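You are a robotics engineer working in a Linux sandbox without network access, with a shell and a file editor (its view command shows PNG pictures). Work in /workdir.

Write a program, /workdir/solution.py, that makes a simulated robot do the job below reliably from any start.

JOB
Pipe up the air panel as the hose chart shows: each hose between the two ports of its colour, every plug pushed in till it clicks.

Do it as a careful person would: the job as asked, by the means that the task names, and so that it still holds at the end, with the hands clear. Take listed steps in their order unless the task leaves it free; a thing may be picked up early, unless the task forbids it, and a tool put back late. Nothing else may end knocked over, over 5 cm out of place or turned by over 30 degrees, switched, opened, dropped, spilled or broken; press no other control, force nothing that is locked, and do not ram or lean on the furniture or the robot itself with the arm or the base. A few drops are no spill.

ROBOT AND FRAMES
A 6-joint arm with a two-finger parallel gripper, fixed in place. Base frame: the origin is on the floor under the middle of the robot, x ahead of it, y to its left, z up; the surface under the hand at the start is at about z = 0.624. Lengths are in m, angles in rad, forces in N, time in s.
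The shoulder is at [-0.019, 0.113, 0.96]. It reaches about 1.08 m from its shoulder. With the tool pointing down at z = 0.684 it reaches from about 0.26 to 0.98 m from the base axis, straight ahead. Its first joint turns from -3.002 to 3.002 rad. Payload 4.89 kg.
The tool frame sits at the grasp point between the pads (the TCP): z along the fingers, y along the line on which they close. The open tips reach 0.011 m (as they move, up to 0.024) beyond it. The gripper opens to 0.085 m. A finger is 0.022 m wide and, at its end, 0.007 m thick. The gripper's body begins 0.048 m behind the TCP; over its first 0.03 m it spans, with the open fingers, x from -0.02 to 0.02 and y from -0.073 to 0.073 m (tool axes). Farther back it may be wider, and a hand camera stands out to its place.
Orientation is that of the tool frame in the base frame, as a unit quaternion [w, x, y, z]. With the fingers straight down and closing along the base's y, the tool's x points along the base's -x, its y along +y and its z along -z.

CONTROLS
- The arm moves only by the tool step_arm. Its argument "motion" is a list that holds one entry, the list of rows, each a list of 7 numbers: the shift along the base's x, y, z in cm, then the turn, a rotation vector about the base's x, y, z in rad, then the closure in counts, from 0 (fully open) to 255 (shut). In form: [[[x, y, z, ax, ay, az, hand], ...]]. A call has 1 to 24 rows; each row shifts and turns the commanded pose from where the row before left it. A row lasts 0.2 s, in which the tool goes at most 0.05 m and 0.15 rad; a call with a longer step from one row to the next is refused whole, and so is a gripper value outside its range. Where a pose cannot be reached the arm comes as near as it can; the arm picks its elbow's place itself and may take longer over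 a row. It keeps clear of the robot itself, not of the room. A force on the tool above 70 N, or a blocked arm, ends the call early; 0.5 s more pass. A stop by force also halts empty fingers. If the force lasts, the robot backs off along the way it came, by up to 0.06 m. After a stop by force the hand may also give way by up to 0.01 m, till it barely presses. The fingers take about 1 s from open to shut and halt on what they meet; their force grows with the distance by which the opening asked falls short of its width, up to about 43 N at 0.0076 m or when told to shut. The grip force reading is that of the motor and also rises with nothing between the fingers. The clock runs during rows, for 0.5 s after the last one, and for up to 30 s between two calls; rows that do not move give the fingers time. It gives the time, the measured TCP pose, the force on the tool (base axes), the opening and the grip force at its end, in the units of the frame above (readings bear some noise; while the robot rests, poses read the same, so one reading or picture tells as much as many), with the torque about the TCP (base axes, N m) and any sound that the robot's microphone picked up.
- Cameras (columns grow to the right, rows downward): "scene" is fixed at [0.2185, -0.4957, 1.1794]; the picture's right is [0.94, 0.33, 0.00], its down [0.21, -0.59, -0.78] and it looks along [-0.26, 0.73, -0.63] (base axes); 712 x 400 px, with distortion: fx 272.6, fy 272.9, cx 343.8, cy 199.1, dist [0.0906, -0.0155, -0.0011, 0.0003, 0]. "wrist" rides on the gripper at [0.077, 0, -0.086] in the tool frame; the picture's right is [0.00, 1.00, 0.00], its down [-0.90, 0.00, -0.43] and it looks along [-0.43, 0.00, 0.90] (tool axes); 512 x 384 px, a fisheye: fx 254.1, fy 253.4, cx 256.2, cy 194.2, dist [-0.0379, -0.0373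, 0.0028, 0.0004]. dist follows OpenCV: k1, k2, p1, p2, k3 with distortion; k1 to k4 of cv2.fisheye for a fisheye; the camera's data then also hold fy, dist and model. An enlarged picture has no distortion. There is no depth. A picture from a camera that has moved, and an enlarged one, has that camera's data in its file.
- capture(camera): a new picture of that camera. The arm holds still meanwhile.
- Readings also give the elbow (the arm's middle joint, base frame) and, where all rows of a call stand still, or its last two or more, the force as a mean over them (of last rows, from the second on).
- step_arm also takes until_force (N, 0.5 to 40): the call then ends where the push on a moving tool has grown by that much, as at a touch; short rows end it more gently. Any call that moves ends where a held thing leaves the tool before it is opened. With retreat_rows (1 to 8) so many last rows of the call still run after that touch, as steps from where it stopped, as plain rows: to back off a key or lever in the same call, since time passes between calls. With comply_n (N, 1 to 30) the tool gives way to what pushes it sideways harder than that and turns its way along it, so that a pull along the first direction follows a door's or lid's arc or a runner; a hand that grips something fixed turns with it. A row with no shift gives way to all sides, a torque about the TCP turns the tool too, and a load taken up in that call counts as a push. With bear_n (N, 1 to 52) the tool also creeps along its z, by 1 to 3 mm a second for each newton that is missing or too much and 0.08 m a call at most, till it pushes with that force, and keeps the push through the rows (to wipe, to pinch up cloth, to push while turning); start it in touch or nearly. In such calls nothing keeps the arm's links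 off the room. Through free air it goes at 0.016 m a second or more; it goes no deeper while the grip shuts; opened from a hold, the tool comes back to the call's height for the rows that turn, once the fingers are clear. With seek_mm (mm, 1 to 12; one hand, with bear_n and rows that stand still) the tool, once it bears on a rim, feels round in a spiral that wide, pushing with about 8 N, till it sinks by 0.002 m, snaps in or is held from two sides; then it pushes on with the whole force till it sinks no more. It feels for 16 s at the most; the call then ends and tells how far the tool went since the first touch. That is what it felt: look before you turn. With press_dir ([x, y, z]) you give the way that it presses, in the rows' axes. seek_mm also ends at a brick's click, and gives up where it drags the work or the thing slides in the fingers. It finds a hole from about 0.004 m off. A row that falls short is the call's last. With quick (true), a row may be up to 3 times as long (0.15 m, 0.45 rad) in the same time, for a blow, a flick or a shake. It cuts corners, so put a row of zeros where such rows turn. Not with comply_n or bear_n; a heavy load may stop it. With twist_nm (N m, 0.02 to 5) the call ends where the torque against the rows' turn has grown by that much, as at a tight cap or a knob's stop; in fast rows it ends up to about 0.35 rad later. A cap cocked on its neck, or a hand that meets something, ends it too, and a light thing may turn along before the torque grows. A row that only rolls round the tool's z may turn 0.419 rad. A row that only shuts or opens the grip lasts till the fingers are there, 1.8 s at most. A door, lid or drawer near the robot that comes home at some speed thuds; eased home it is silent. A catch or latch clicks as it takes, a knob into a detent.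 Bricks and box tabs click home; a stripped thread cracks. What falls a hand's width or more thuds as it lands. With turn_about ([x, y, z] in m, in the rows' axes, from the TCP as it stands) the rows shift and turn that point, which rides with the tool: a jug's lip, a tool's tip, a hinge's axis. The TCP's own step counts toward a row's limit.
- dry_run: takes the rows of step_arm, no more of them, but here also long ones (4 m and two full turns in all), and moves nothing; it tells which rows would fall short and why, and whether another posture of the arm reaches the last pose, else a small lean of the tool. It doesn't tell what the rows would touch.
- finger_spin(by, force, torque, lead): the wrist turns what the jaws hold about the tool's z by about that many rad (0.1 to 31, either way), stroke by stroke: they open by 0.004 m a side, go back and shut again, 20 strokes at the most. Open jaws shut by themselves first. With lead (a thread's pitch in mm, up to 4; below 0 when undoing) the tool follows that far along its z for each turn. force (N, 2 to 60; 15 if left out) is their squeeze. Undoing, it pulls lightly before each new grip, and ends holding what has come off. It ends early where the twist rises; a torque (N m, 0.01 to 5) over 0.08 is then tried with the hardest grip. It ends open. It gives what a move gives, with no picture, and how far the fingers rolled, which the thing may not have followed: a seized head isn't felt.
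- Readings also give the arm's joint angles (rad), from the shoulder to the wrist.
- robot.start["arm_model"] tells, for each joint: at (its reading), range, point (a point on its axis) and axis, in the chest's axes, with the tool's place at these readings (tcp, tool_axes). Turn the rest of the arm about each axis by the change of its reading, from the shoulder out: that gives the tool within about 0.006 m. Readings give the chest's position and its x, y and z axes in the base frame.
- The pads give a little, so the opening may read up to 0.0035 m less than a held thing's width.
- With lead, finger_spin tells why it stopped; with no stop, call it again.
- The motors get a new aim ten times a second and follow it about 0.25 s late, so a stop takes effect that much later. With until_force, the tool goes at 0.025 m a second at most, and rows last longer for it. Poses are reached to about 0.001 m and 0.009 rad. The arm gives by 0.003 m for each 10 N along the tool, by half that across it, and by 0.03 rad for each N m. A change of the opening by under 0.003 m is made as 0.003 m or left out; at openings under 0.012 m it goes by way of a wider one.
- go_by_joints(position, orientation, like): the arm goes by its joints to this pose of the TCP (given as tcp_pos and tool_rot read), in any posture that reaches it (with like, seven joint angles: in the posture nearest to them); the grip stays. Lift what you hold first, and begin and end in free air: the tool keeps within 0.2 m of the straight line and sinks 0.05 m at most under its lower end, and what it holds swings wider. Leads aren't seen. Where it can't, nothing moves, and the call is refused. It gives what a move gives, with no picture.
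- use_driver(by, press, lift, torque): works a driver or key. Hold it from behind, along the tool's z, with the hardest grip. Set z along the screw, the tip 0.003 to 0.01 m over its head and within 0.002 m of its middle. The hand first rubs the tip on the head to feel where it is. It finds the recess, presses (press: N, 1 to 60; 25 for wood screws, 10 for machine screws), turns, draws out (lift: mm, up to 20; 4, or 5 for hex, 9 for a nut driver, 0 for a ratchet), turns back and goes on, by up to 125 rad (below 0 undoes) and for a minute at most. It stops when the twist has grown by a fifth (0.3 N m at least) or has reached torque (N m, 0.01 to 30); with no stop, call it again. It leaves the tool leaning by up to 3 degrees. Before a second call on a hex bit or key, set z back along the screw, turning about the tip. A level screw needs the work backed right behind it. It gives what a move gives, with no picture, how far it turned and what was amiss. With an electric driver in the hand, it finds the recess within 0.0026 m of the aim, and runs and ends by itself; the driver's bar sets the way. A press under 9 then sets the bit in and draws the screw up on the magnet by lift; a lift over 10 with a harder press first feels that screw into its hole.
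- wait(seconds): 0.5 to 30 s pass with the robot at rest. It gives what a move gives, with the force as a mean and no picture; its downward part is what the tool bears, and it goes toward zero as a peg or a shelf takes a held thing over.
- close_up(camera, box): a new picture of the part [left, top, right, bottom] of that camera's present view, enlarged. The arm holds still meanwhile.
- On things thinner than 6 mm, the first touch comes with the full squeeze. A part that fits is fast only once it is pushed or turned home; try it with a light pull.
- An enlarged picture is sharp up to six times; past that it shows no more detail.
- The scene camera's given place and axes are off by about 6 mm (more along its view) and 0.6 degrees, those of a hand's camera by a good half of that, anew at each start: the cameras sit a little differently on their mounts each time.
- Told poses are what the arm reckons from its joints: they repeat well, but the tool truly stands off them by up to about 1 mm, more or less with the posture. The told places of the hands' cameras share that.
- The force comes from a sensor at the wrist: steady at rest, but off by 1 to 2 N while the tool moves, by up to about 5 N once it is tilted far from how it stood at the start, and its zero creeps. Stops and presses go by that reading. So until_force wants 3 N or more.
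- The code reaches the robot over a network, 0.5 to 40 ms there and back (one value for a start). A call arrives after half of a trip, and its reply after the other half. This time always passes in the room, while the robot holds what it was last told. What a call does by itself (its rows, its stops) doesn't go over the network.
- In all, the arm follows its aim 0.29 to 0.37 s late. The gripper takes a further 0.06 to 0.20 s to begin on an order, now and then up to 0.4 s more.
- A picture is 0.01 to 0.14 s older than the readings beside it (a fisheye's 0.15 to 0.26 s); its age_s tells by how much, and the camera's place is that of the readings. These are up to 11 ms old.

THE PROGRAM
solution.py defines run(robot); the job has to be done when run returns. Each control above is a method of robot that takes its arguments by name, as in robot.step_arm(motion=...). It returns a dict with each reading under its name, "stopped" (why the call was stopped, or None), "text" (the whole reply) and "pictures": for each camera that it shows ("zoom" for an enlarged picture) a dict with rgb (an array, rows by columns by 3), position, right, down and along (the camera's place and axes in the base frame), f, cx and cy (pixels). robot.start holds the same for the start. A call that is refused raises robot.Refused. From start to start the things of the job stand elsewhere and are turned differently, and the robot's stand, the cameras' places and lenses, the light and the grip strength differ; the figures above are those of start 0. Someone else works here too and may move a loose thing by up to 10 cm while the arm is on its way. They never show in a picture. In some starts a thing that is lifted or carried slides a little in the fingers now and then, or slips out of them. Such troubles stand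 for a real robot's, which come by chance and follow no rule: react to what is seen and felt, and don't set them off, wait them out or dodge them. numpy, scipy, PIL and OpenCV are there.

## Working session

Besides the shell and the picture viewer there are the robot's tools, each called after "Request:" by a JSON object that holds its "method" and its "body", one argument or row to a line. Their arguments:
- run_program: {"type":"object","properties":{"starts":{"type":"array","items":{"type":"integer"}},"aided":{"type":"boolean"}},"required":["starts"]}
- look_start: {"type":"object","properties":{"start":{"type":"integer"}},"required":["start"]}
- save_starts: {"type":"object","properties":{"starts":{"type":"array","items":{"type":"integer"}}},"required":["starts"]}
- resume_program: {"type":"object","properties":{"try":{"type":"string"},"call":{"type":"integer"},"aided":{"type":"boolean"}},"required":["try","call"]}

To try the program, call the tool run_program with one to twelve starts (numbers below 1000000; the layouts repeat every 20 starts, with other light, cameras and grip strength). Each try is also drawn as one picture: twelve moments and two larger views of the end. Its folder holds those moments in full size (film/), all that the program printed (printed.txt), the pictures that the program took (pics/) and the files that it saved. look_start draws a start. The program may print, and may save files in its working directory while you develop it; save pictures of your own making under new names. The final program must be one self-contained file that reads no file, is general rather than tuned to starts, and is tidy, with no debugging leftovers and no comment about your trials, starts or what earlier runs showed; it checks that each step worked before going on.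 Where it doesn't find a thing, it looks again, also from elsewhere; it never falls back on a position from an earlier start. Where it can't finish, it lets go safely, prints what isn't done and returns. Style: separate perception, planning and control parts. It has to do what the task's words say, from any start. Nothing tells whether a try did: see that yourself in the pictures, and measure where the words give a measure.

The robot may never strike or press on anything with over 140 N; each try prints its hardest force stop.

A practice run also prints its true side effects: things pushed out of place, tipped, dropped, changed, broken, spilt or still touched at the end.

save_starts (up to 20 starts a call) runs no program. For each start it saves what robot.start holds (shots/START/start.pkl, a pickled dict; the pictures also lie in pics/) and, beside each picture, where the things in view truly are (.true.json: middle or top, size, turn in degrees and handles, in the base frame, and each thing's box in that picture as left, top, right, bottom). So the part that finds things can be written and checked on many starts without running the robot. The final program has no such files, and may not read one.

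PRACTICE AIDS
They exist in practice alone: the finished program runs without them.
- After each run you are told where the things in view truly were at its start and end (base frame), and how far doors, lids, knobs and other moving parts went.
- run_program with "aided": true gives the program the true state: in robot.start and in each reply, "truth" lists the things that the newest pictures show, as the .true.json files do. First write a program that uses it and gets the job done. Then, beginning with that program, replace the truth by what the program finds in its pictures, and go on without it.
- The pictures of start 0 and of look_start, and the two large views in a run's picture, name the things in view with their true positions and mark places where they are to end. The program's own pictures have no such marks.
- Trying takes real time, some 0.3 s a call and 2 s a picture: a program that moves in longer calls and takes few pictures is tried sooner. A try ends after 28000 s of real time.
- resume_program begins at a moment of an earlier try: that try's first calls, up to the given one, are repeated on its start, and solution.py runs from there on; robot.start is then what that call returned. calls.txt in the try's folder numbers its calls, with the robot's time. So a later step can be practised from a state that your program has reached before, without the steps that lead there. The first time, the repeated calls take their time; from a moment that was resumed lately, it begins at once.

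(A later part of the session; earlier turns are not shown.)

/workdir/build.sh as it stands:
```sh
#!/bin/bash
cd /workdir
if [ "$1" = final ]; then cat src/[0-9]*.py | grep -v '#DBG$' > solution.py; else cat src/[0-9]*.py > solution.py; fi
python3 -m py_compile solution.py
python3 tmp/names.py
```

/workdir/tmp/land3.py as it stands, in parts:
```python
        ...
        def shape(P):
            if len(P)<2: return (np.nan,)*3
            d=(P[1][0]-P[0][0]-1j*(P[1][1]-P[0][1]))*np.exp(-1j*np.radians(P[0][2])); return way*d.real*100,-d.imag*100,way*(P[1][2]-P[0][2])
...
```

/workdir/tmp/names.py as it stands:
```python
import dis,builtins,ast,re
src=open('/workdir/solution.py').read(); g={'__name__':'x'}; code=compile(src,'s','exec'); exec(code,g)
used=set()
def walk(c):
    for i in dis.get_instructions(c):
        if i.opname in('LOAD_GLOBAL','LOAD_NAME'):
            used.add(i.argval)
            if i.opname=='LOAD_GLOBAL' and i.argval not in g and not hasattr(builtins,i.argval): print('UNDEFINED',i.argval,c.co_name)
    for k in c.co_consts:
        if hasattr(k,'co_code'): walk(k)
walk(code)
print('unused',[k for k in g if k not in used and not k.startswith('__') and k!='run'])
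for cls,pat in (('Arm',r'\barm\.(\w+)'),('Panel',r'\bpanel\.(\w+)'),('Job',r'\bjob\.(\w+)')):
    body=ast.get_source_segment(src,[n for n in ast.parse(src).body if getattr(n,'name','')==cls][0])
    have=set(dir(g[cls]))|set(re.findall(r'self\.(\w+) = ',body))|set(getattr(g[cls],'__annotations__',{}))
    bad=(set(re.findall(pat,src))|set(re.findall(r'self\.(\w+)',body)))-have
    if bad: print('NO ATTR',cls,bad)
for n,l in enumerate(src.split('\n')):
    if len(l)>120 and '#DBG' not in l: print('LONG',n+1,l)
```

View /workdir/tmp/o.png

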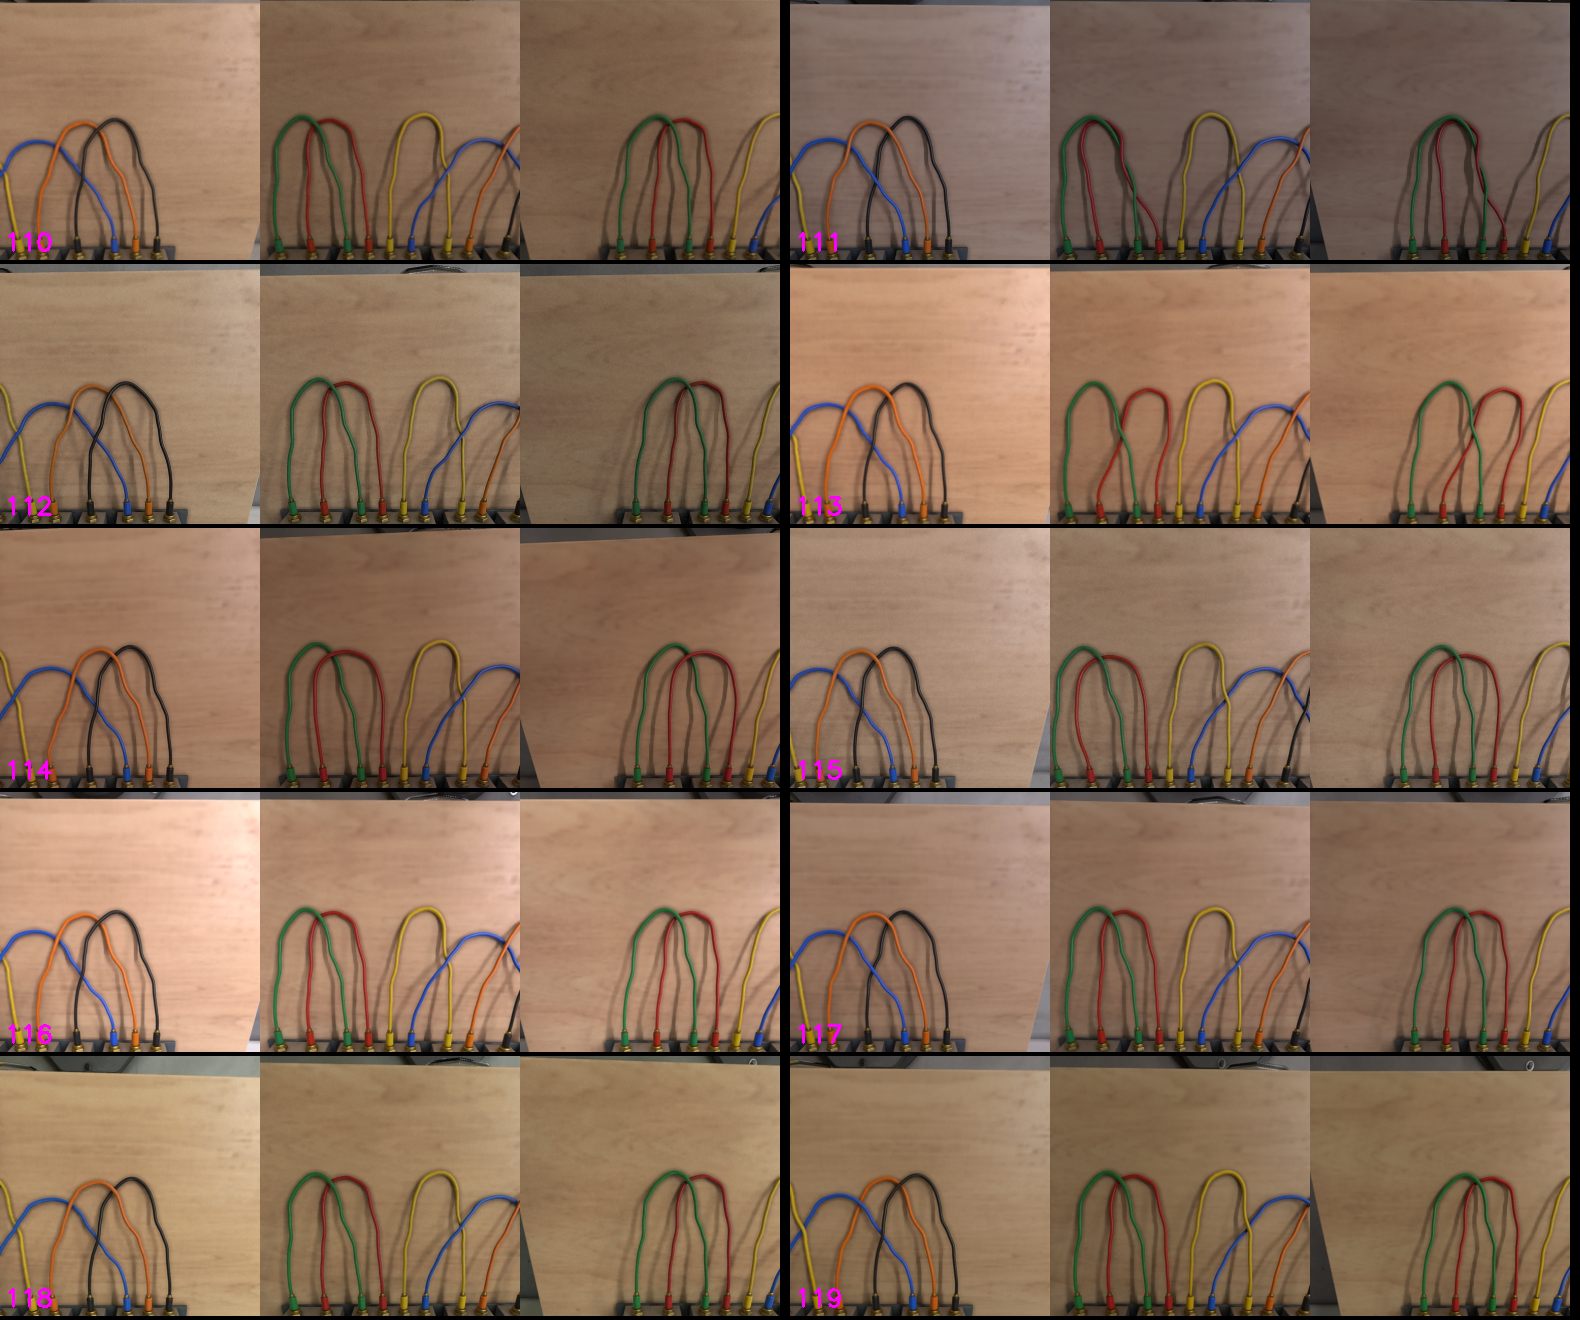

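View /workdir/runs/031_start117/film.png

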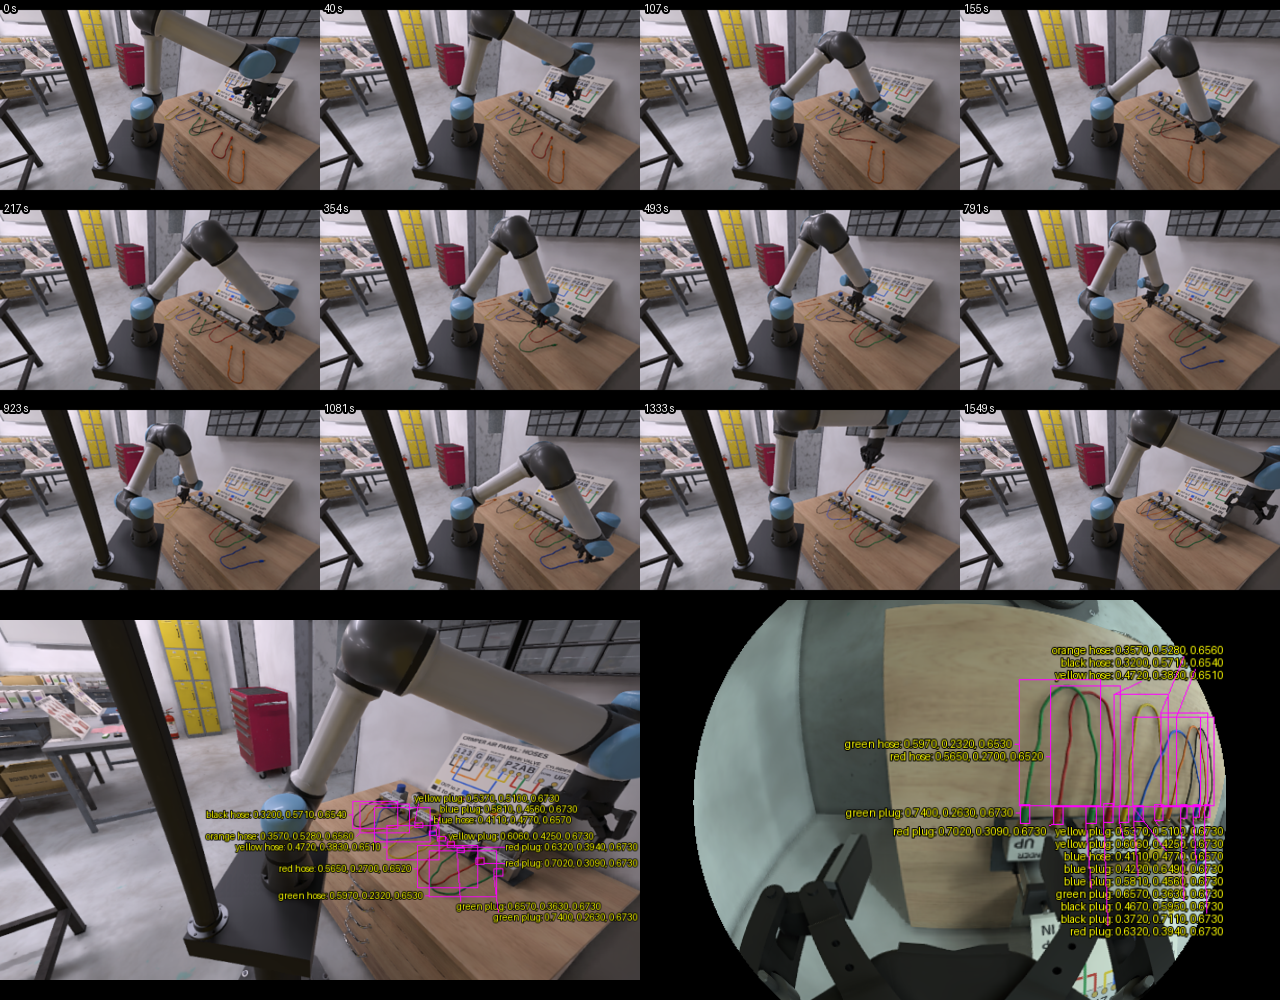

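Request:
{"method": "run_program", "body": {
  "starts": [120,121,122,123,124,125,126,127,128,129]
}}

```text
start 120: the program ran to its end; ended at 1144 s after 614 calls; force stops 0; side effects: none; picture: runs/032_start120/film.png
truly, at the start (base frame, m): yellow hose middle [0.205, 0.537, 0.619]; yellow plug middle [0.31, 0.625, 0.622], turned -63.0 degrees; yellow plug middle [0.339, 0.567, 0.622], turned -63.0 degrees; blue hose middle [0.323, 0.455, 0.619]; blue plug middle [0.41, 0.561, 0.622], turned -53.0 degrees; blue plug middle [0.448, 0.51, 0.622], turned -53.0 degrees; green hose middle [0.396, 0.385, 0.619]; green plug middle [0.495, 0.48, 0.622], turned -59.0 degrees; green plug middle [0.527, 0.425, 0.622], turned -59.0 degrees; black hose middle [0.52, 0.284, 0.619]; black plug middle [0.592, 0.401, 0.622], turned -45.0 degrees; black plug middle [0.637, 0.355, 0.622], turned -45.0 degrees; red hose middle [0.617, 0.193, 0.621]; red plug middle [0.686, 0.308, 0.622], turned -44.0 degrees; red plug middle [0.719, 0.281, 0.622], turned -36.0 degrees; orange hose middle [0.602, 0.124, 0.62]
truly, at the end (base frame, m): yellow hose middle [0.508, 0.352, 0.639]; yellow plug middle [0.551, 0.488, 0.66], turned -40.0 degrees; yellow plug middle [0.635, 0.416, 0.66], turned -41.0 degrees; blue hose middle [0.434, 0.433, 0.64]; blue plug middle [0.415, 0.605, 0.66], turned -39.0 degrees; blue plug middle [0.604, 0.442, 0.66], turned -42.0 degrees; green hose middle [0.659, 0.224, 0.642]; green plug middle [0.695, 0.364, 0.66], turned -40.0 degrees; green plug middle [0.794, 0.279, 0.66], turned -41.0 degrees; black hose middle [0.327, 0.511, 0.64]; black plug middle [0.354, 0.657, 0.66], turned -40.0 degrees; black plug middle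 [0.468, 0.56, 0.66], turned -41.0 degrees; red hose middle [0.622, 0.256, 0.639]; red plug middle [0.665, 0.39, 0.66], turned -40.0 degrees; red plug middle [0.748, 0.318, 0.66], turned -41.0 degrees; orange hose middle [0.37, 0.476, 0.645]
Done: every plug clicked into its port and is seen there.

start 121: the program ran to its end; ended at 1197 s after 670 calls; force stops 0; side effects: none; picture: runs/032_start121/film.png
truly, at the start (base frame, m): yellow hose middle [0.141, 0.69, 0.631]; yellow plug middle [0.221, 0.802, 0.634], turned -49.0 degrees; yellow plug middle [0.263, 0.754, 0.634], turned -49.0 degrees; blue hose middle [0.272, 0.534, 0.631]; blue plug middle [0.281, 0.67, 0.634], turned -17.0 degrees; blue plug middle [0.342, 0.652, 0.634], turned -17.0 degrees; green hose middle [0.327, 0.534, 0.634]; green plug middle [0.393, 0.648, 0.635], turned 157.0 degrees; green plug middle [0.445, 0.581, 0.634], turned 105.0 degrees; black hose middle [0.445, 0.419, 0.631]; black plug middle [0.493, 0.538, 0.634], turned -39.0 degrees; black plug middle [0.535, 0.525, 0.634], turned -29.0 degrees; red hose middle [0.558, 0.372, 0.632]; red plug middle [0.575, 0.505, 0.634], turned -21.0 degrees; red plug middle [0.626, 0.49, 0.634], turned -17.0 degrees; orange hose middle [0.599, 0.33, 0.632]
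truly, at the end (base frame, m): yellow hose middle [0.437, 0.537, 0.651]; yellow plug middle [0.483, 0.672, 0.672], turned -42.0 degrees; yellow plug middle [0.565, 0.598, 0.672], turned -42.0 degrees; blue hose middle [0.365, 0.62, 0.652]; blue plug middle [0.35, 0.792, 0.672], turned -41.0 degrees; blue plug middle [0.535, 0.625, 0.672], turned -43.0 degrees; green hose middle [0.585, 0.405, 0.657]; green plug middle [0.721, 0.458, 0.672], turned 137.0 degrees; green plug middle [0.625, 0.545, 0.672], turned 138.0 degrees; black hose middle [0.26, 0.7, 0.652]; black plug middle [0.29, 0.846, 0.672], turned -42.0 degrees; black plug middle [0.402, 0.746, 0.672], turned -42.0 degrees; red hose middle [0.547, 0.438, 0.65]; red plug middle [0.595, 0.571, 0.672], turned -42.0 degrees; red plug middle [0.676, 0.497, 0.672], turned -43.0 degrees; orange hose middle [0.302, 0.665, 0.654]
Done: every plug clicked into its port and is seen there.

start 122: the program ran to its end; ended at 1335 s after 752 calls; force stops 0; side effects: none; picture: runs/032_start122/film.png
truly, at the start (base frame, m): yellow hose middle [0.278, 0.707, 0.633]; yellow plug middle [0.385, 0.793, 0.636], turned -65.0 degrees; yellow plug middle [0.412, 0.735, 0.636], turned -65.0 degrees; blue hose middle [0.42, 0.507, 0.635]; blue plug middle [0.418, 0.645, 0.636], turned -13.0 degrees; blue plug middle [0.477, 0.629, 0.636], turned -10.0 degrees; green hose middle [0.478, 0.452, 0.635]; green plug middle [0.516, 0.572, 0.637], turned -34.0 degrees; green plug middle [0.566, 0.566, 0.636], turned -28.0 degrees; black hose middle [0.559, 0.415, 0.633]; black plug middle [0.622, 0.537, 0.636], turned -41.0 degrees; black plug middle [0.67, 0.494, 0.636], turned -41.0 degrees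; red hose middle [0.615, 0.328, 0.635]; red plug middle [0.698, 0.433, 0.636], turned -48.0 degrees; red plug middle [0.709, 0.419, 0.636], turned -36.0 degrees; orange hose middle [0.693, 0.303, 0.635]
truly, at the end (base frame, m): yellow hose middle [0.566, 0.502, 0.652]; yellow plug middle [0.618, 0.633, 0.674], turned -43.0 degrees; yellow plug middle [0.698, 0.557, 0.674], turned -44.0 degrees; blue hose middle [0.498, 0.585, 0.654]; blue plug middle [0.489, 0.757, 0.674], turned -42.0 degrees; blue plug middle [0.668, 0.584, 0.674], turned -46.0 degrees; green hose middle [0.712, 0.363, 0.658]; green plug middle [0.849, 0.411, 0.675], turned 136.0 degrees; green plug middle [0.755, 0.501, 0.675], turned 136.0 degrees; black hose middle [0.397, 0.667, 0.654]; black plug middle [0.431, 0.813, 0.674], turned -43.0 degrees; black plug middle [0.539, 0.709, 0.674], turned -44.0 degrees; red hose middle [0.676, 0.397, 0.656]; red plug middle [0.806, 0.453, 0.674], turned 136.0 degrees; red plug middle [0.727, 0.529, 0.674], turned 137.0 degrees; orange hose middle [0.437, 0.631, 0.656]
Done: every plug clicked into its port and is seen there.

start 123: the program ran to its end; ended at 1300 s after 692 calls; force stops 2, the hardest at 70 N; side effects: none; picture: runs/032_start123/film.png
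truly, at the start (base frame, m): yellow hose middle [0.201, 0.594, 0.614]; yellow plug middle [0.213, 0.726, 0.617], turned -11.0 degrees; yellow plug middle [0.275, 0.714, 0.617], turned -11.0 degrees; blue hose middle [0.239, 0.511, 0.614]; blue plug middle [0.271, 0.644, 0.617], turned -27.0 degrees; blue plug middle [0.328, 0.615, 0.617], turned -27.0 degrees; green hose middle [0.352, 0.45, 0.616]; green plug middle [0.413, 0.576, 0.617], turned -39.0 degrees; green plug middle [0.455, 0.532, 0.617], turned -35.0 degrees; black hose middle [0.396, 0.39, 0.616]; black plug middle [0.482, 0.491, 0.618], turned -57.0 degrees; black plug middle [0.528, 0.444, 0.617], turned -56.0 degrees; red hose middle [0.493, 0.258, 0.614]; red plug middle [0.531, 0.39, 0.617], turned -29.0 degrees; red plug middle [0.587, 0.358, 0.617], turned -29.0 degrees; orange hose middle [0.621, 0.232, 0.614]
truly, at the end (base frame, m): yellow hose middle [0.445, 0.46, 0.634]; yellow plug middle [0.497, 0.586, 0.655], turned -40.0 degrees; yellow plug middle [0.581, 0.515, 0.655], turned -41.0 degrees; blue hose middle [0.38, 0.532, 0.635]; blue plug middle [0.361, 0.703, 0.655], turned -39.0 degrees; blue plug middle [0.55, 0.541, 0.655], turned -42.0 degrees; green hose middle [0.605, 0.323, 0.636]; green plug middle [0.642, 0.462, 0.655], turned -40.0 degrees; green plug middle [0.74, 0.378, 0.655], turned -41.0 degrees; black hose middle [0.273, 0.609, 0.635]; black plug middle [0.3, 0.755, 0.655], turned -40.0 degrees; black plug middle [0.414, 0.658, 0.655], turned -41.0 degrees; red hose middle [0.567, 0.355, 0.634]; red plug middle [0.611, 0.488, 0.655], turned -40.0 degrees; red plug middle [0.695, 0.417, 0.655], turned -41.0 degrees; orange hose middle [0.317, 0.573, 0.638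]
Done: every plug clicked into its port and is seen there.

start 124: the program ran to its end; ended at 1182 s after 634 calls; force stops 0; side effects: none; picture: runs/032_start124/film.png
truly, at the start (base frame, m): yellow hose middle [0.099, 0.594, 0.633]; yellow plug middle [0.207, 0.679, 0.636], turned -65.0 degrees; yellow plug middle [0.234, 0.621, 0.636], turned -65.0 degrees; blue hose middle [0.223, 0.449, 0.635]; blue plug middle [0.324, 0.547, 0.636], turned -61.0 degrees; blue plug middle [0.366, 0.455, 0.636], turned -74.0 degrees; green hose middle [0.317, 0.433, 0.633]; green plug middle [0.384, 0.554, 0.636], turned -43.0 degrees; green plug middle [0.437, 0.502, 0.636], turned -46.0 degrees; black hose middle [0.431, 0.319, 0.635]; black plug middle [0.447, 0.455, 0.636], turned -20.0 degrees; black plug middle [0.512, 0.432, 0.636], turned -23.0 degrees; red hose middle [0.409, 0.298, 0.638]; red plug middle [0.512, 0.375, 0.637], turned 131.0 degrees; red plug middle [0.54, 0.314, 0.636], turned 95.0 degrees; orange hose middle [0.567, 0.19, 0.633]
truly, at the end (base frame, m): yellow hose middle [0.437, 0.425, 0.653]; yellow plug middle [0.493, 0.555, 0.674], turned -46.0 degrees; yellow plug middle [0.569, 0.476, 0.674], turned -47.0 degrees; blue hose middle [0.37, 0.515, 0.656]; blue plug middle [0.541, 0.505, 0.674], turned 132.0 degrees; blue plug middle [0.37, 0.686, 0.674], turned 135.0 degrees; green hose middle [0.574, 0.281, 0.656]; green plug middle [0.624, 0.417, 0.674], turned -46.0 degrees; green plug middle [0.713, 0.323, 0.674], turned -47.0 degrees; black hose middle [0.272, 0.602, 0.655]; black plug middle [0.315, 0.744, 0.674], turned -46.0 degrees; black plug middle [0.417, 0.636, 0.674], turned -47.0 degrees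; red hose middle [0.54, 0.316, 0.653]; red plug middle [0.596, 0.446, 0.674], turned -46.0 degrees; red plug middle [0.671, 0.367, 0.674], turned -47.0 degrees; orange hose middle [0.312, 0.562, 0.657]
Done: every plug clicked into its port and is seen there.

start 125: the program ran to its end; ended at 1252 s after 690 calls; force stops 0; side effects: none; picture: runs/032_start125/film.png
truly, at the start (base frame, m): yellow hose middle [0.273, 0.517, 0.632]; yellow plug middle [0.283, 0.652, 0.635], turned -21.0 degrees; yellow plug middle [0.346, 0.635, 0.635], turned -17.0 degrees; blue hose middle [0.295, 0.41, 0.633]; blue plug middle [0.367, 0.521, 0.635], turned 153.0 degrees; blue plug middle [0.403, 0.475, 0.637], turned 113.0 degrees; green hose middle [0.406, 0.309, 0.635]; green plug middle [0.43, 0.438, 0.635], turned -22.0 degrees; green plug middle [0.445, 0.437, 0.635], turned -6.0 degrees; black hose middle [0.436, 0.259, 0.633]; black plug middle [0.523, 0.36, 0.635], turned 143.0 degrees; black plug middle [0.563, 0.279, 0.637], turned 92.0 degrees; red hose middle [0.505, 0.185, 0.632]; red plug middle [0.602, 0.282, 0.635], turned -59.0 degrees; red plug middle [0.635, 0.227, 0.635], turned -59.0 degrees; orange hose middle [0.522, 0.081, 0.632]
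truly, at the end (base frame, m): yellow hose middle [0.473, 0.343, 0.653]; yellow plug middle [0.543, 0.466, 0.673], turned -51.0 degrees; yellow plug middle [0.611, 0.38, 0.673], turned -52.0 degrees; blue hose middle [0.416, 0.436, 0.653]; blue plug middle [0.586, 0.411, 0.673], turned 127.0 degrees; blue plug middle [0.431, 0.606, 0.673], turned 130.0 degrees; green hose middle [0.599, 0.187, 0.653]; green plug middle [0.661, 0.317, 0.673], turned -51.0 degrees; green plug middle [0.742, 0.216, 0.673], turned -52.0 degrees; black hose middle [0.327, 0.53, 0.656]; black plug middle [0.474, 0.552, 0.673], turned 128.0 degrees; black plug middle [0.381, 0.669, 0.673], turned 128.0 degrees; red hose middle [0.568, 0.225, 0.652]; red plug middle [0.636, 0.348, 0.673], turned -51.0 degrees; red plug middle [0.704, 0.263, 0.673], turned -52.0 degrees; orange hose middle [0.363, 0.488, 0.652]
Done: every plug clicked into its port and is seen there.

start 126: the program ran to its end; ended at 1346 s after 731 calls; force stops 0; side effects: none; picture: runs/032_start126/film.png
truly, at the start (base frame, m): yellow hose middle [0.256, 0.495, 0.616]; yellow plug middle [0.338, 0.605, 0.619], turned -50.0 degrees; yellow plug middle [0.379, 0.556, 0.619], turned -50.0 degrees; blue hose middle [0.339, 0.274, 0.616]; blue plug middle [0.399, 0.404, 0.619], turned -40.0 degrees; blue plug middle [0.474, 0.322, 0.619], turned -56.0 degrees; green hose middle [0.43, 0.298, 0.617]; green plug middle [0.466, 0.431, 0.619], turned -30.0 degrees; green plug middle [0.534, 0.392, 0.619], turned -34.0 degrees; black hose middle [0.487, 0.256, 0.619]; black plug middle [0.59, 0.338, 0.62], turned 142.0 degrees; black plug middle [0.567, 0.367, 0.619], turned 133.0 degrees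; red hose middle [0.541, 0.173, 0.616]; red plug middle [0.656, 0.231, 0.619], turned -79.0 degrees; red plug middle [0.674, 0.205, 0.619], turned -65.0 degrees; orange hose middle [0.731, -0.009, 0.616]
truly, at the end (base frame, m): yellow hose middle [0.516, 0.282, 0.637]; yellow plug middle [0.571, 0.414, 0.657], turned -46.0 degrees; yellow plug middle [0.648, 0.335, 0.657], turned -46.0 degrees; blue hose middle [0.449, 0.371, 0.636]; blue plug middle [0.446, 0.543, 0.657], turned -44.0 degrees; blue plug middle [0.62, 0.364, 0.657], turned -48.0 degrees; green hose middle [0.655, 0.14, 0.639]; green plug middle [0.703, 0.277, 0.657], turned -45.0 degrees; green plug middle [0.793, 0.184, 0.657], turned -47.0 degrees; black hose middle [0.351, 0.457, 0.638]; black plug middle [0.391, 0.601, 0.657], turned -46.0 degrees; black plug middle [0.495, 0.493, 0.657], turned -46.0 degrees; red hose middle [0.621, 0.175, 0.636]; red plug middle [0.676, 0.306, 0.657], turned -46.0 degrees; red plug middle [0.752, 0.227, 0.657], turned -46.0 degrees; orange hose middle [0.39, 0.42, 0.637]
Done: every plug clicked into its port and is seen there.

start 127: the program ran to its end; ended at 1269 s after 667 calls; force stops 0; side effects: none; picture: runs/032_start127/film.png
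truly, at the start (base frame, m): yellow hose middle [0.165, 0.563, 0.632]; yellow plug middle [0.169, 0.7, 0.635], turned -15.0 degrees; yellow plug middle [0.231, 0.684, 0.635], turned -15.0 degrees; blue hose middle [0.198, 0.486, 0.634]; blue plug middle [0.264, 0.592, 0.636], turned 157.0 degrees; blue plug middle [0.307, 0.562, 0.635], turned 119.0 degrees; green hose middle [0.297, 0.41, 0.632]; green plug middle [0.38, 0.517, 0.635], turned -50.0 degrees; green plug middle [0.416, 0.477, 0.635], turned -50.0 degrees; black hose middle [0.383, 0.379, 0.632]; black plug middle [0.477, 0.478, 0.635], turned -58.0 degrees; black plug middle [0.512, 0.424, 0.635], turned -57.0 degrees; red hose middle [0.504, 0.266, 0.634]; red plug middle [0.573, 0.388, 0.635], turned -41.0 degrees; red plug middle [0.612, 0.343, 0.635], turned -39.0 degrees; orange hose middle [0.501, 0.17, 0.634]
truly, at the end (base frame, m): yellow hose middle [0.456, 0.4, 0.653]; yellow plug middle [0.494, 0.537, 0.673], turned -38.0 degrees; yellow plug middle [0.58, 0.469, 0.673], turned -39.0 degrees; blue hose middle [0.377, 0.479, 0.654]; blue plug middle [0.548, 0.494, 0.673], turned 140.0 degrees; blue plug middle [0.353, 0.649, 0.673], turned 143.0 degrees; green hose middle [0.612, 0.278, 0.652]; green plug middle [0.642, 0.419, 0.673], turned -38.0 degrees; green plug middle [0.744, 0.338, 0.673], turned -39.0 degrees; black hose middle [0.269, 0.551, 0.651]; black plug middle [0.29, 0.698, 0.673], turned -37.0 degrees; black plug middle [0.407, 0.606, 0.672], turned -39.0 degrees; red hose middle [0.572, 0.309, 0.658]; red plug middle [0.697, 0.376, 0.673], turned 142.0 degrees; red plug middle [0.611, 0.444, 0.673], turned 142.0 degrees; orange hose middle [0.312, 0.519, 0.653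]
Done: every plug clicked into its port and is seen there.

start 128: the program ran to its end; ended at 1277 s after 707 calls; force stops 0; side effects: none; picture: runs/032_start128/film.png
truly, at the start (base frame, m): yellow hose middle [0.139, 0.565, 0.627]; yellow plug middle [0.249, 0.647, 0.63], turned -67.0 degrees; yellow plug middle [0.274, 0.588, 0.63], turned -67.0 degrees; blue hose middle [0.219, 0.46, 0.627]; blue plug middle [0.309, 0.563, 0.63], turned -55.0 degrees; blue plug middle [0.346, 0.511, 0.63], turned -55.0 degrees; green hose middle [0.344, 0.344, 0.629]; green plug middle [0.412, 0.466, 0.63], turned -41.0 degrees; green plug middle [0.447, 0.426, 0.63], turned -36.0 degrees; black hose middle [0.407, 0.304, 0.628]; black plug middle [0.495, 0.404, 0.63], turned -55.0 degrees; black plug middle [0.536, 0.359, 0.63], turned -55.0 degrees; red hose middle [0.499, 0.184, 0.627]; red plug middle [0.574, 0.299, 0.63], turned -47.0 degrees; red plug middle [0.618, 0.252, 0.63], turned -47.0 degrees; orange hose middle [0.627, 0.086, 0.627]
truly, at the end (base frame, m): yellow hose middle [0.43, 0.387, 0.649]; yellow plug middle [0.492, 0.515, 0.668], turned -48.0 degrees; yellow plug middle [0.565, 0.432, 0.668], turned -49.0 degrees; blue hose middle [0.369, 0.477, 0.647]; blue plug middle [0.373, 0.649, 0.668], turned -47.0 degrees; blue plug middle [0.538, 0.462, 0.668], turned -50.0 degrees; green hose middle [0.568, 0.234, 0.648]; green plug middle [0.618, 0.372, 0.668], turned -49.0 degrees; green plug middle [0.704, 0.275, 0.668], turned -49.0 degrees; black hose middle [0.271, 0.571, 0.648]; black plug middle [0.32, 0.71, 0.668], turned -48.0 degrees; black plug middle [0.419, 0.597, 0.668], turned -49.0 degrees; red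 hose middle [0.529, 0.276, 0.648]; red plug middle [0.591, 0.402, 0.668], turned -48.0 degrees; red plug middle [0.664, 0.32, 0.668], turned -49.0 degrees; orange hose middle [0.311, 0.529, 0.648]
Done: every plug clicked into its port and is seen there.

start 129: the program ran to its end; ended at 1290 s after 706 calls; force stops 0; side effects: none; picture: runs/032_start129/film.png
truly, at the start (base frame, m): yellow hose middle [0.182, 0.558, 0.632]; yellow plug middle [0.23, 0.688, 0.632], turned -32.0 degrees; yellow plug middle [0.279, 0.653, 0.632], turned -33.0 degrees; blue hose middle [0.23, 0.605, 0.629]; blue plug middle [0.287, 0.735, 0.632], turned -35.0 degrees; blue plug middle [0.326, 0.692, 0.632], turned -30.0 degrees; green hose middle [0.26, 0.566, 0.632]; green plug middle [0.381, 0.62, 0.632], turned -78.0 degrees; green plug middle [0.391, 0.596, 0.632], turned -66.0 degrees; black hose middle [0.44, 0.383, 0.632]; black plug middle [0.459, 0.522, 0.632], turned -18.0 degrees; black plug middle [0.498, 0.499, 0.632], turned -13.0 degrees; red hose middle [0.49, 0.343, 0.632]; red plug middle [0.554, 0.458, 0.632], turned -42.0 degrees; red plug middle [0.581, 0.441, 0.632], turned -30.0 degrees; orange hose middle [0.512, 0.316, 0.633]
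truly, at the end (base frame, m): yellow hose middle [0.434, 0.496, 0.652]; yellow plug middle [0.556, 0.566, 0.67], turned 141.0 degrees; yellow plug middle [0.47, 0.635, 0.67], turned 142.0 degrees; blue hose middle [0.354, 0.577, 0.649]; blue plug middle [0.329, 0.746, 0.67], turned -37.0 degrees; blue plug middle [0.524, 0.591, 0.67], turned -40.0 degrees; green hose middle [0.589, 0.374, 0.65]; green plug middle [0.619, 0.516, 0.67], turned -38.0 degrees; green plug middle [0.72, 0.436, 0.67], turned -39.0 degrees; black hose middle [0.246, 0.648, 0.651]; black plug middle [0.266, 0.797, 0.67], turned -39.0 degrees; black plug middle [0.384, 0.703, 0.67], turned -39.0 degrees; red hose middle [0.552, 0.403, 0.649]; red plug middle [0.587, 0.541, 0.67], turned -38.0 degrees; red plug middle [0.673, 0.473, 0.67], turned -39.0 degrees; orange hose middle [0.29, 0.616, 0.65]
Done: every plug clicked into its port and is seen there.
```

```bash
cd /workdir && cp solution.py tmp/final_032.py && python3 - <<'EOF'
import glob,json,numpy as np
r='runs/032_start123'
L=[l.split() for l in open(r+'/calls.txt')]
out='';prev=0
for l in L:
    t=float(l[1])
    out+=(' %.1f'%(t-prev) if l[3]=='step_arm' else ' [P%s]'%l[0])+(' '+' '.join(l[4:]) if len(l)>4 else '')
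    prev=t
import re
out=re.sub(r'((?: [\d.]+ \[P\d+\]){5,})',lambda m:' <%d pics %s..%s>\n'%(m[0].count('P'),re.findall(r'P(\d+)',m[0])[0],re.findall(r'P(\d+)',m[0])[-1]),out)
print(out)
EOF
ls runs/032_start123/pics | wc -l; cat runs/032_start123/printed.txt
```

```text
 <21 pics 2..42>
 2.1 1.7 3.9 1.3 2.0 1.3 1.3 4.5 16.7 5.3 2.0 3.1 4.6 4.5 1.0 1.9 1.1 <9 pics 61..77>
 2.1 1.7 3.9 1.3 2.3 1.2 1.5 4.5 16.8 2.5 2.0 3.1 4.8 3.2 [P92] 3.2 [P94] 4.7 1.9 1.6 2.1 1.3 1.9 3.3 4.9 [P103] 3.3 [P105] 4.7 1.9 1.7 2.0 1.5 1.3 1.3 0.8 1.3 2.2 1.5 1.2 1.7 1.7 1.4 0.8 1.2 1.7 1.5 1.3 <9 pics 127..143>
 2.3 2.5 3.8 1.3 2.3 1.2 1.3 4.6 2.6 3.2 [P154] 3.3 [P156] 4.5 1.9 1.6 2.1 1.7 1.7 1.6 1.7 1.3 1.1 1.4 1.3 <9 pics 170..186>
 1.7 <9 pics 189..205>
 2.1 1.9 3.9 1.2 2.3 1.3 1.5 4.5 16.8 5.0 2.1 3.1 5.1 3.3 [P220] 3.2 [P222] 4.4 1.8 1.7 2.1 1.7 1.6 1.7 1.7 1.3 1.5 1.4 1.3 <9 pics 236..252>
 2.3 2.6 3.9 1.3 2.3 1.2 1.3 4.6 3.3 3.3 [P263] 3.2 [P265] 4.4 1.9 1.7 2.0 1.7 1.7 1.6 1.5 1.3 1.3 1.4 1.4 <9 pics 279..295>
 2.1 1.6 4.1 1.3 2.2 1.3 1.3 4.5 16.8 3.9 2.0 3.1 4.9 3.2 [P310] 3.3 [P312] 4.4 1.9 1.7 2.1 1.4 1.7 1.7 1.7 1.2 1.3 1.3 1.5 1.4 <9 pics 327..343>
 2.0 2.7 4.1 1.3 2.2 1.3 1.5 4.5 5.2 3.2 [P354] 3.3 [P356] 4.4 1.9 1.7 2.0 1.7 1.7 1.7 1.4 1.3 1.3 1.5 1.4 <9 pics 370..386>
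 2.0 1.7 3.9 1.3 2.0 1.3 1.3 4.5 16.8 5.6 3.3 2.0 3.1 4.8 3.1 [P402] 3.3 [P404] 4.4 1.9 1.7 2.0 1.7 1.7 1.7 1.6 1.3 1.3 1.5 1.2 <9 pics 418..434>
 2.0 2.5 3.9 1.2 2.3 1.3 1.2 4.5 2.7 3.2 [P445] 3.3 [P447] 4.4 1.9 1.6 2.1 1.7 1.7 1.6 1.5 1.3 1.1 1.4 1.3 <9 pics 461..477>
 2.1 1.7 4.1 1.2 2.3 1.3 1.2 4.5 16.8 5.5 4.1 2.0 3.1 4.7 4.4 1.3 1.8 1.1 <9 pics 497..513>
 2.4 2.2 3.9 1.3 2.2 1.3 1.3 4.5 16.7 5.2 2.1 3.1 4.8 3.2 [P528] 3.3 [P530] 4.4 1.9 1.6 2.1 1.7 1.7 1.6 1.7 1.3 1.3 1.4 1.3 <9 pics 544..560>
 2.3 2.3 4.0 1.3 2.3 1.3 1.2 4.6 2.2 3.3 [P571] 3.2 [P573] 4.4 1.9 1.6 2.1 1.7 1.7 1.6 1.7 1.5 1.3 1.7 1.4 1.3 <9 pics 588..604>
 2.0 1.7 3.9 1.3 2.2 1.3 1.5 4.5 16.7 4.3 1.9 3.1 4.8 3.2 [P619] 3.3 [P621] 4.7 1.9 1.6 2.1 1.7 1.7 1.6 1.5 1.3 1.3 1.2 1.5 1.3 <9 pics 636..652>
 2.3 2.9 3.8 2.1 2.3 1.3 1.6 2.7 4.5 7.5 3.2 [P664] 3.2 [P666] 4.4 1.9 1.7 2.0 1.5 1.7 1.7 1.4 1.3 1.3 1.3 1.5 1.4 1.3 <6 pics 682..692>

362
Done: every plug clicked into its port and is seen there.
```

View /workdir/runs/032_start123/film.png

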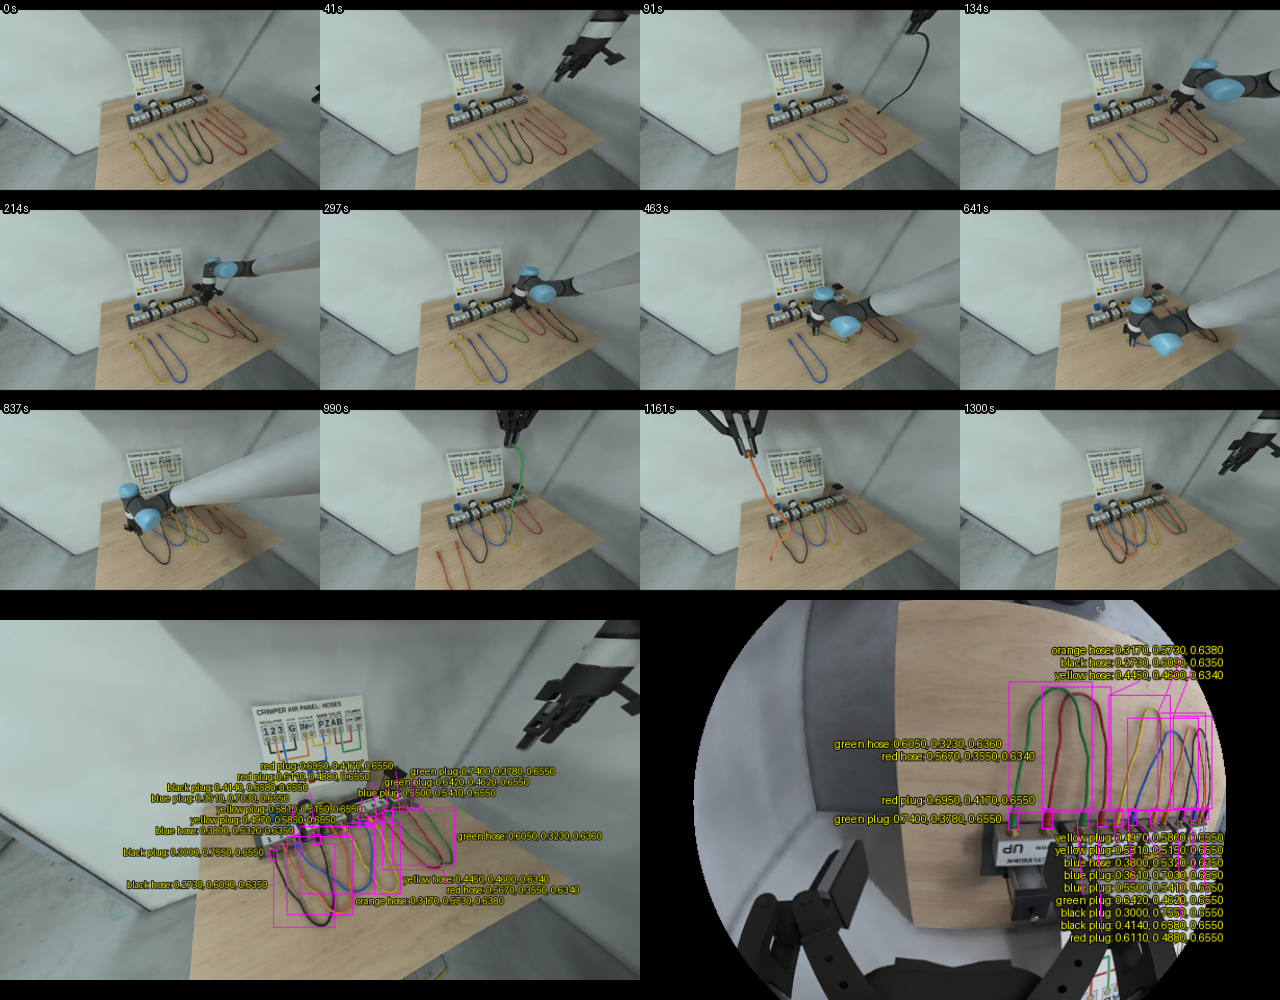

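```bash
cd /workdir && ls runs/032_start123/pics | grep png | sed -n 28,38p; python3 - <<'EOF'
import glob,cv2,numpy as np
fs=sorted(glob.glob('/workdir/runs/032_start123/pics/*.png'))
fs=[f for f in fs if cv2.imread(f).shape[0]>cv2.imread(f).shape[1]*1.15][:6]
print(fs)
cv2.imwrite('/workdir/tmp/o.png',np.hstack([cv2.resize(cv2.imread(f),(260,324),interpolation=cv2.INTER_AREA) for f in fs]))
EOF
./build.sh
```

```text
085_zoom.png
087_zoom.png
090_zoom.png
092_zoom.png
094_zoom.png
113_zoom.png
115_zoom.png
126_zoom.png
128_zoom.png
153_zoom.png
155_zoom.png
[]
unused []Traceback (most recent call last):
  File "<stdin>", line 5, in <module>
    return _nx.concatenate(arrs, 1, dtype=dtype, casting=casting)
           ~~~~~~~~~~~~~~~^^^^^^^^^^^^^^^^^^^^^^^^^^^^^^^^^^^^^^^
ValueError: need at least one array to concatenate
```

View /workdir/tmp/o.png

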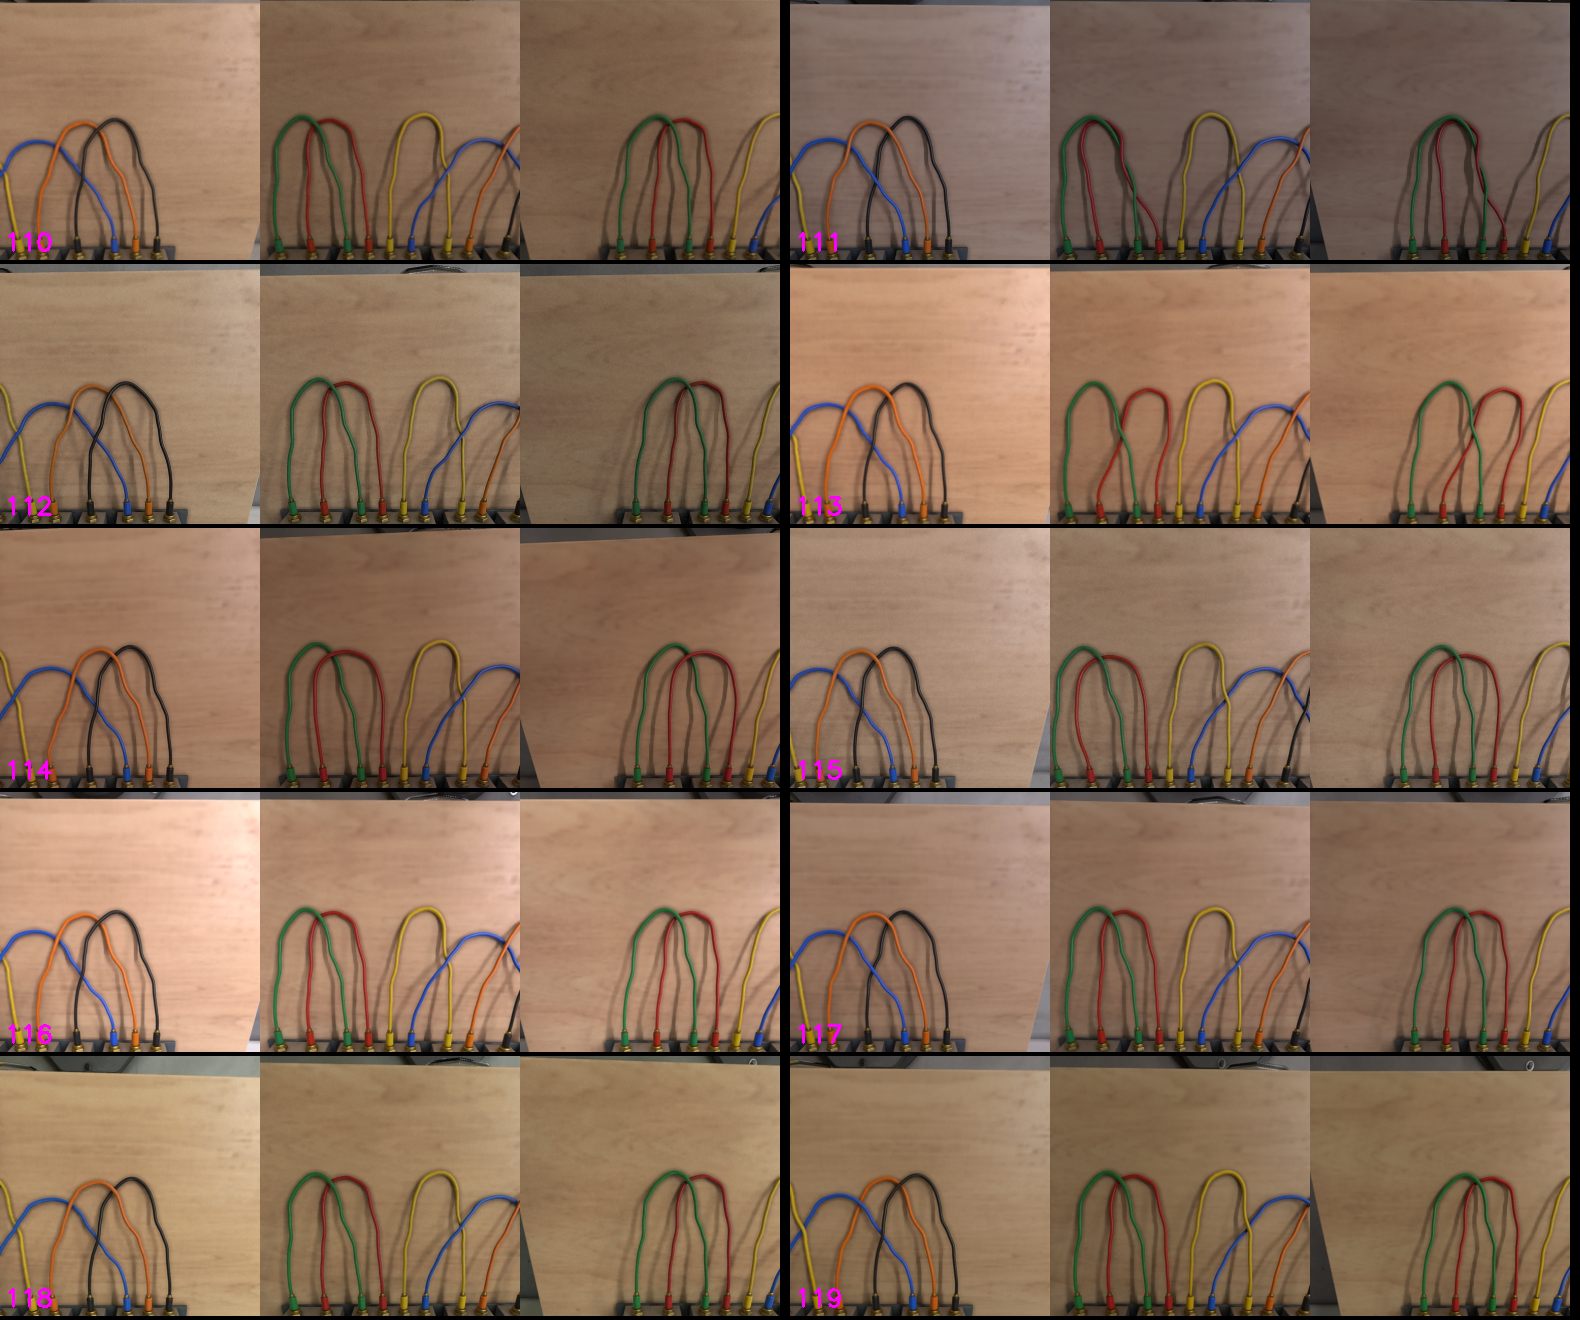

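Request:
{"method": "run_program", "body": {
  "starts": [123]
}}

```text
start 123: the program ran to its end; ended at 1251 s after 670 calls; force stops 0; side effects: none; picture: runs/033_start123/film.png
truly, at the start (base frame, m): yellow hose middle [0.201, 0.594, 0.614]; yellow plug middle [0.213, 0.726, 0.617], turned -11.0 degrees; yellow plug middle [0.275, 0.714, 0.617], turned -11.0 degrees; blue hose middle [0.239, 0.511, 0.614]; blue plug middle [0.271, 0.644, 0.617], turned -27.0 degrees; blue plug middle [0.328, 0.615, 0.617], turned -27.0 degrees; green hose middle [0.352, 0.45, 0.616]; green plug middle [0.413, 0.576, 0.617], turned -39.0 degrees; green plug middle [0.455, 0.532, 0.617], turned -35.0 degrees; black hose middle [0.396, 0.39, 0.616]; black plug middle [0.482, 0.491, 0.618], turned -57.0 degrees; black plug middle [0.528, 0.444, 0.617], turned -56.0 degrees; red hose middle [0.493, 0.258, 0.614]; red plug middle [0.531, 0.39, 0.617], turned -29.0 degrees; red plug middle [0.587, 0.358, 0.617], turned -29.0 degrees; orange hose middle [0.621, 0.232, 0.614]
truly, at the end (base frame, m): yellow hose middle [0.442, 0.459, 0.634]; yellow plug middle [0.495, 0.585, 0.655], turned -41.0 degrees; yellow plug middle [0.578, 0.513, 0.655], turned -42.0 degrees; blue hose middle [0.377, 0.531, 0.635]; blue plug middle [0.36, 0.703, 0.655], turned -39.0 degrees; blue plug middle [0.548, 0.539, 0.655], turned -43.0 degrees; green hose middle [0.601, 0.321, 0.636]; green plug middle [0.639, 0.46, 0.655], turned -41.0 degrees; green plug middle [0.737, 0.375, 0.655], turned -41.0 degrees; black hose middle [0.267, 0.625, 0.673]; black plug middle [0.299, 0.756, 0.655], turned -41.0 degrees; black plug middle [0.412, 0.657, 0.656],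 turned -42.0 degrees; red hose middle [0.564, 0.353, 0.634]; red plug middle [0.608, 0.487, 0.655], turned -41.0 degrees; red plug middle [0.691, 0.415, 0.655], turned -41.0 degrees; orange hose middle [0.315, 0.574, 0.635]
Done: every plug clicked into its port and is seen there.
rounds 15
```

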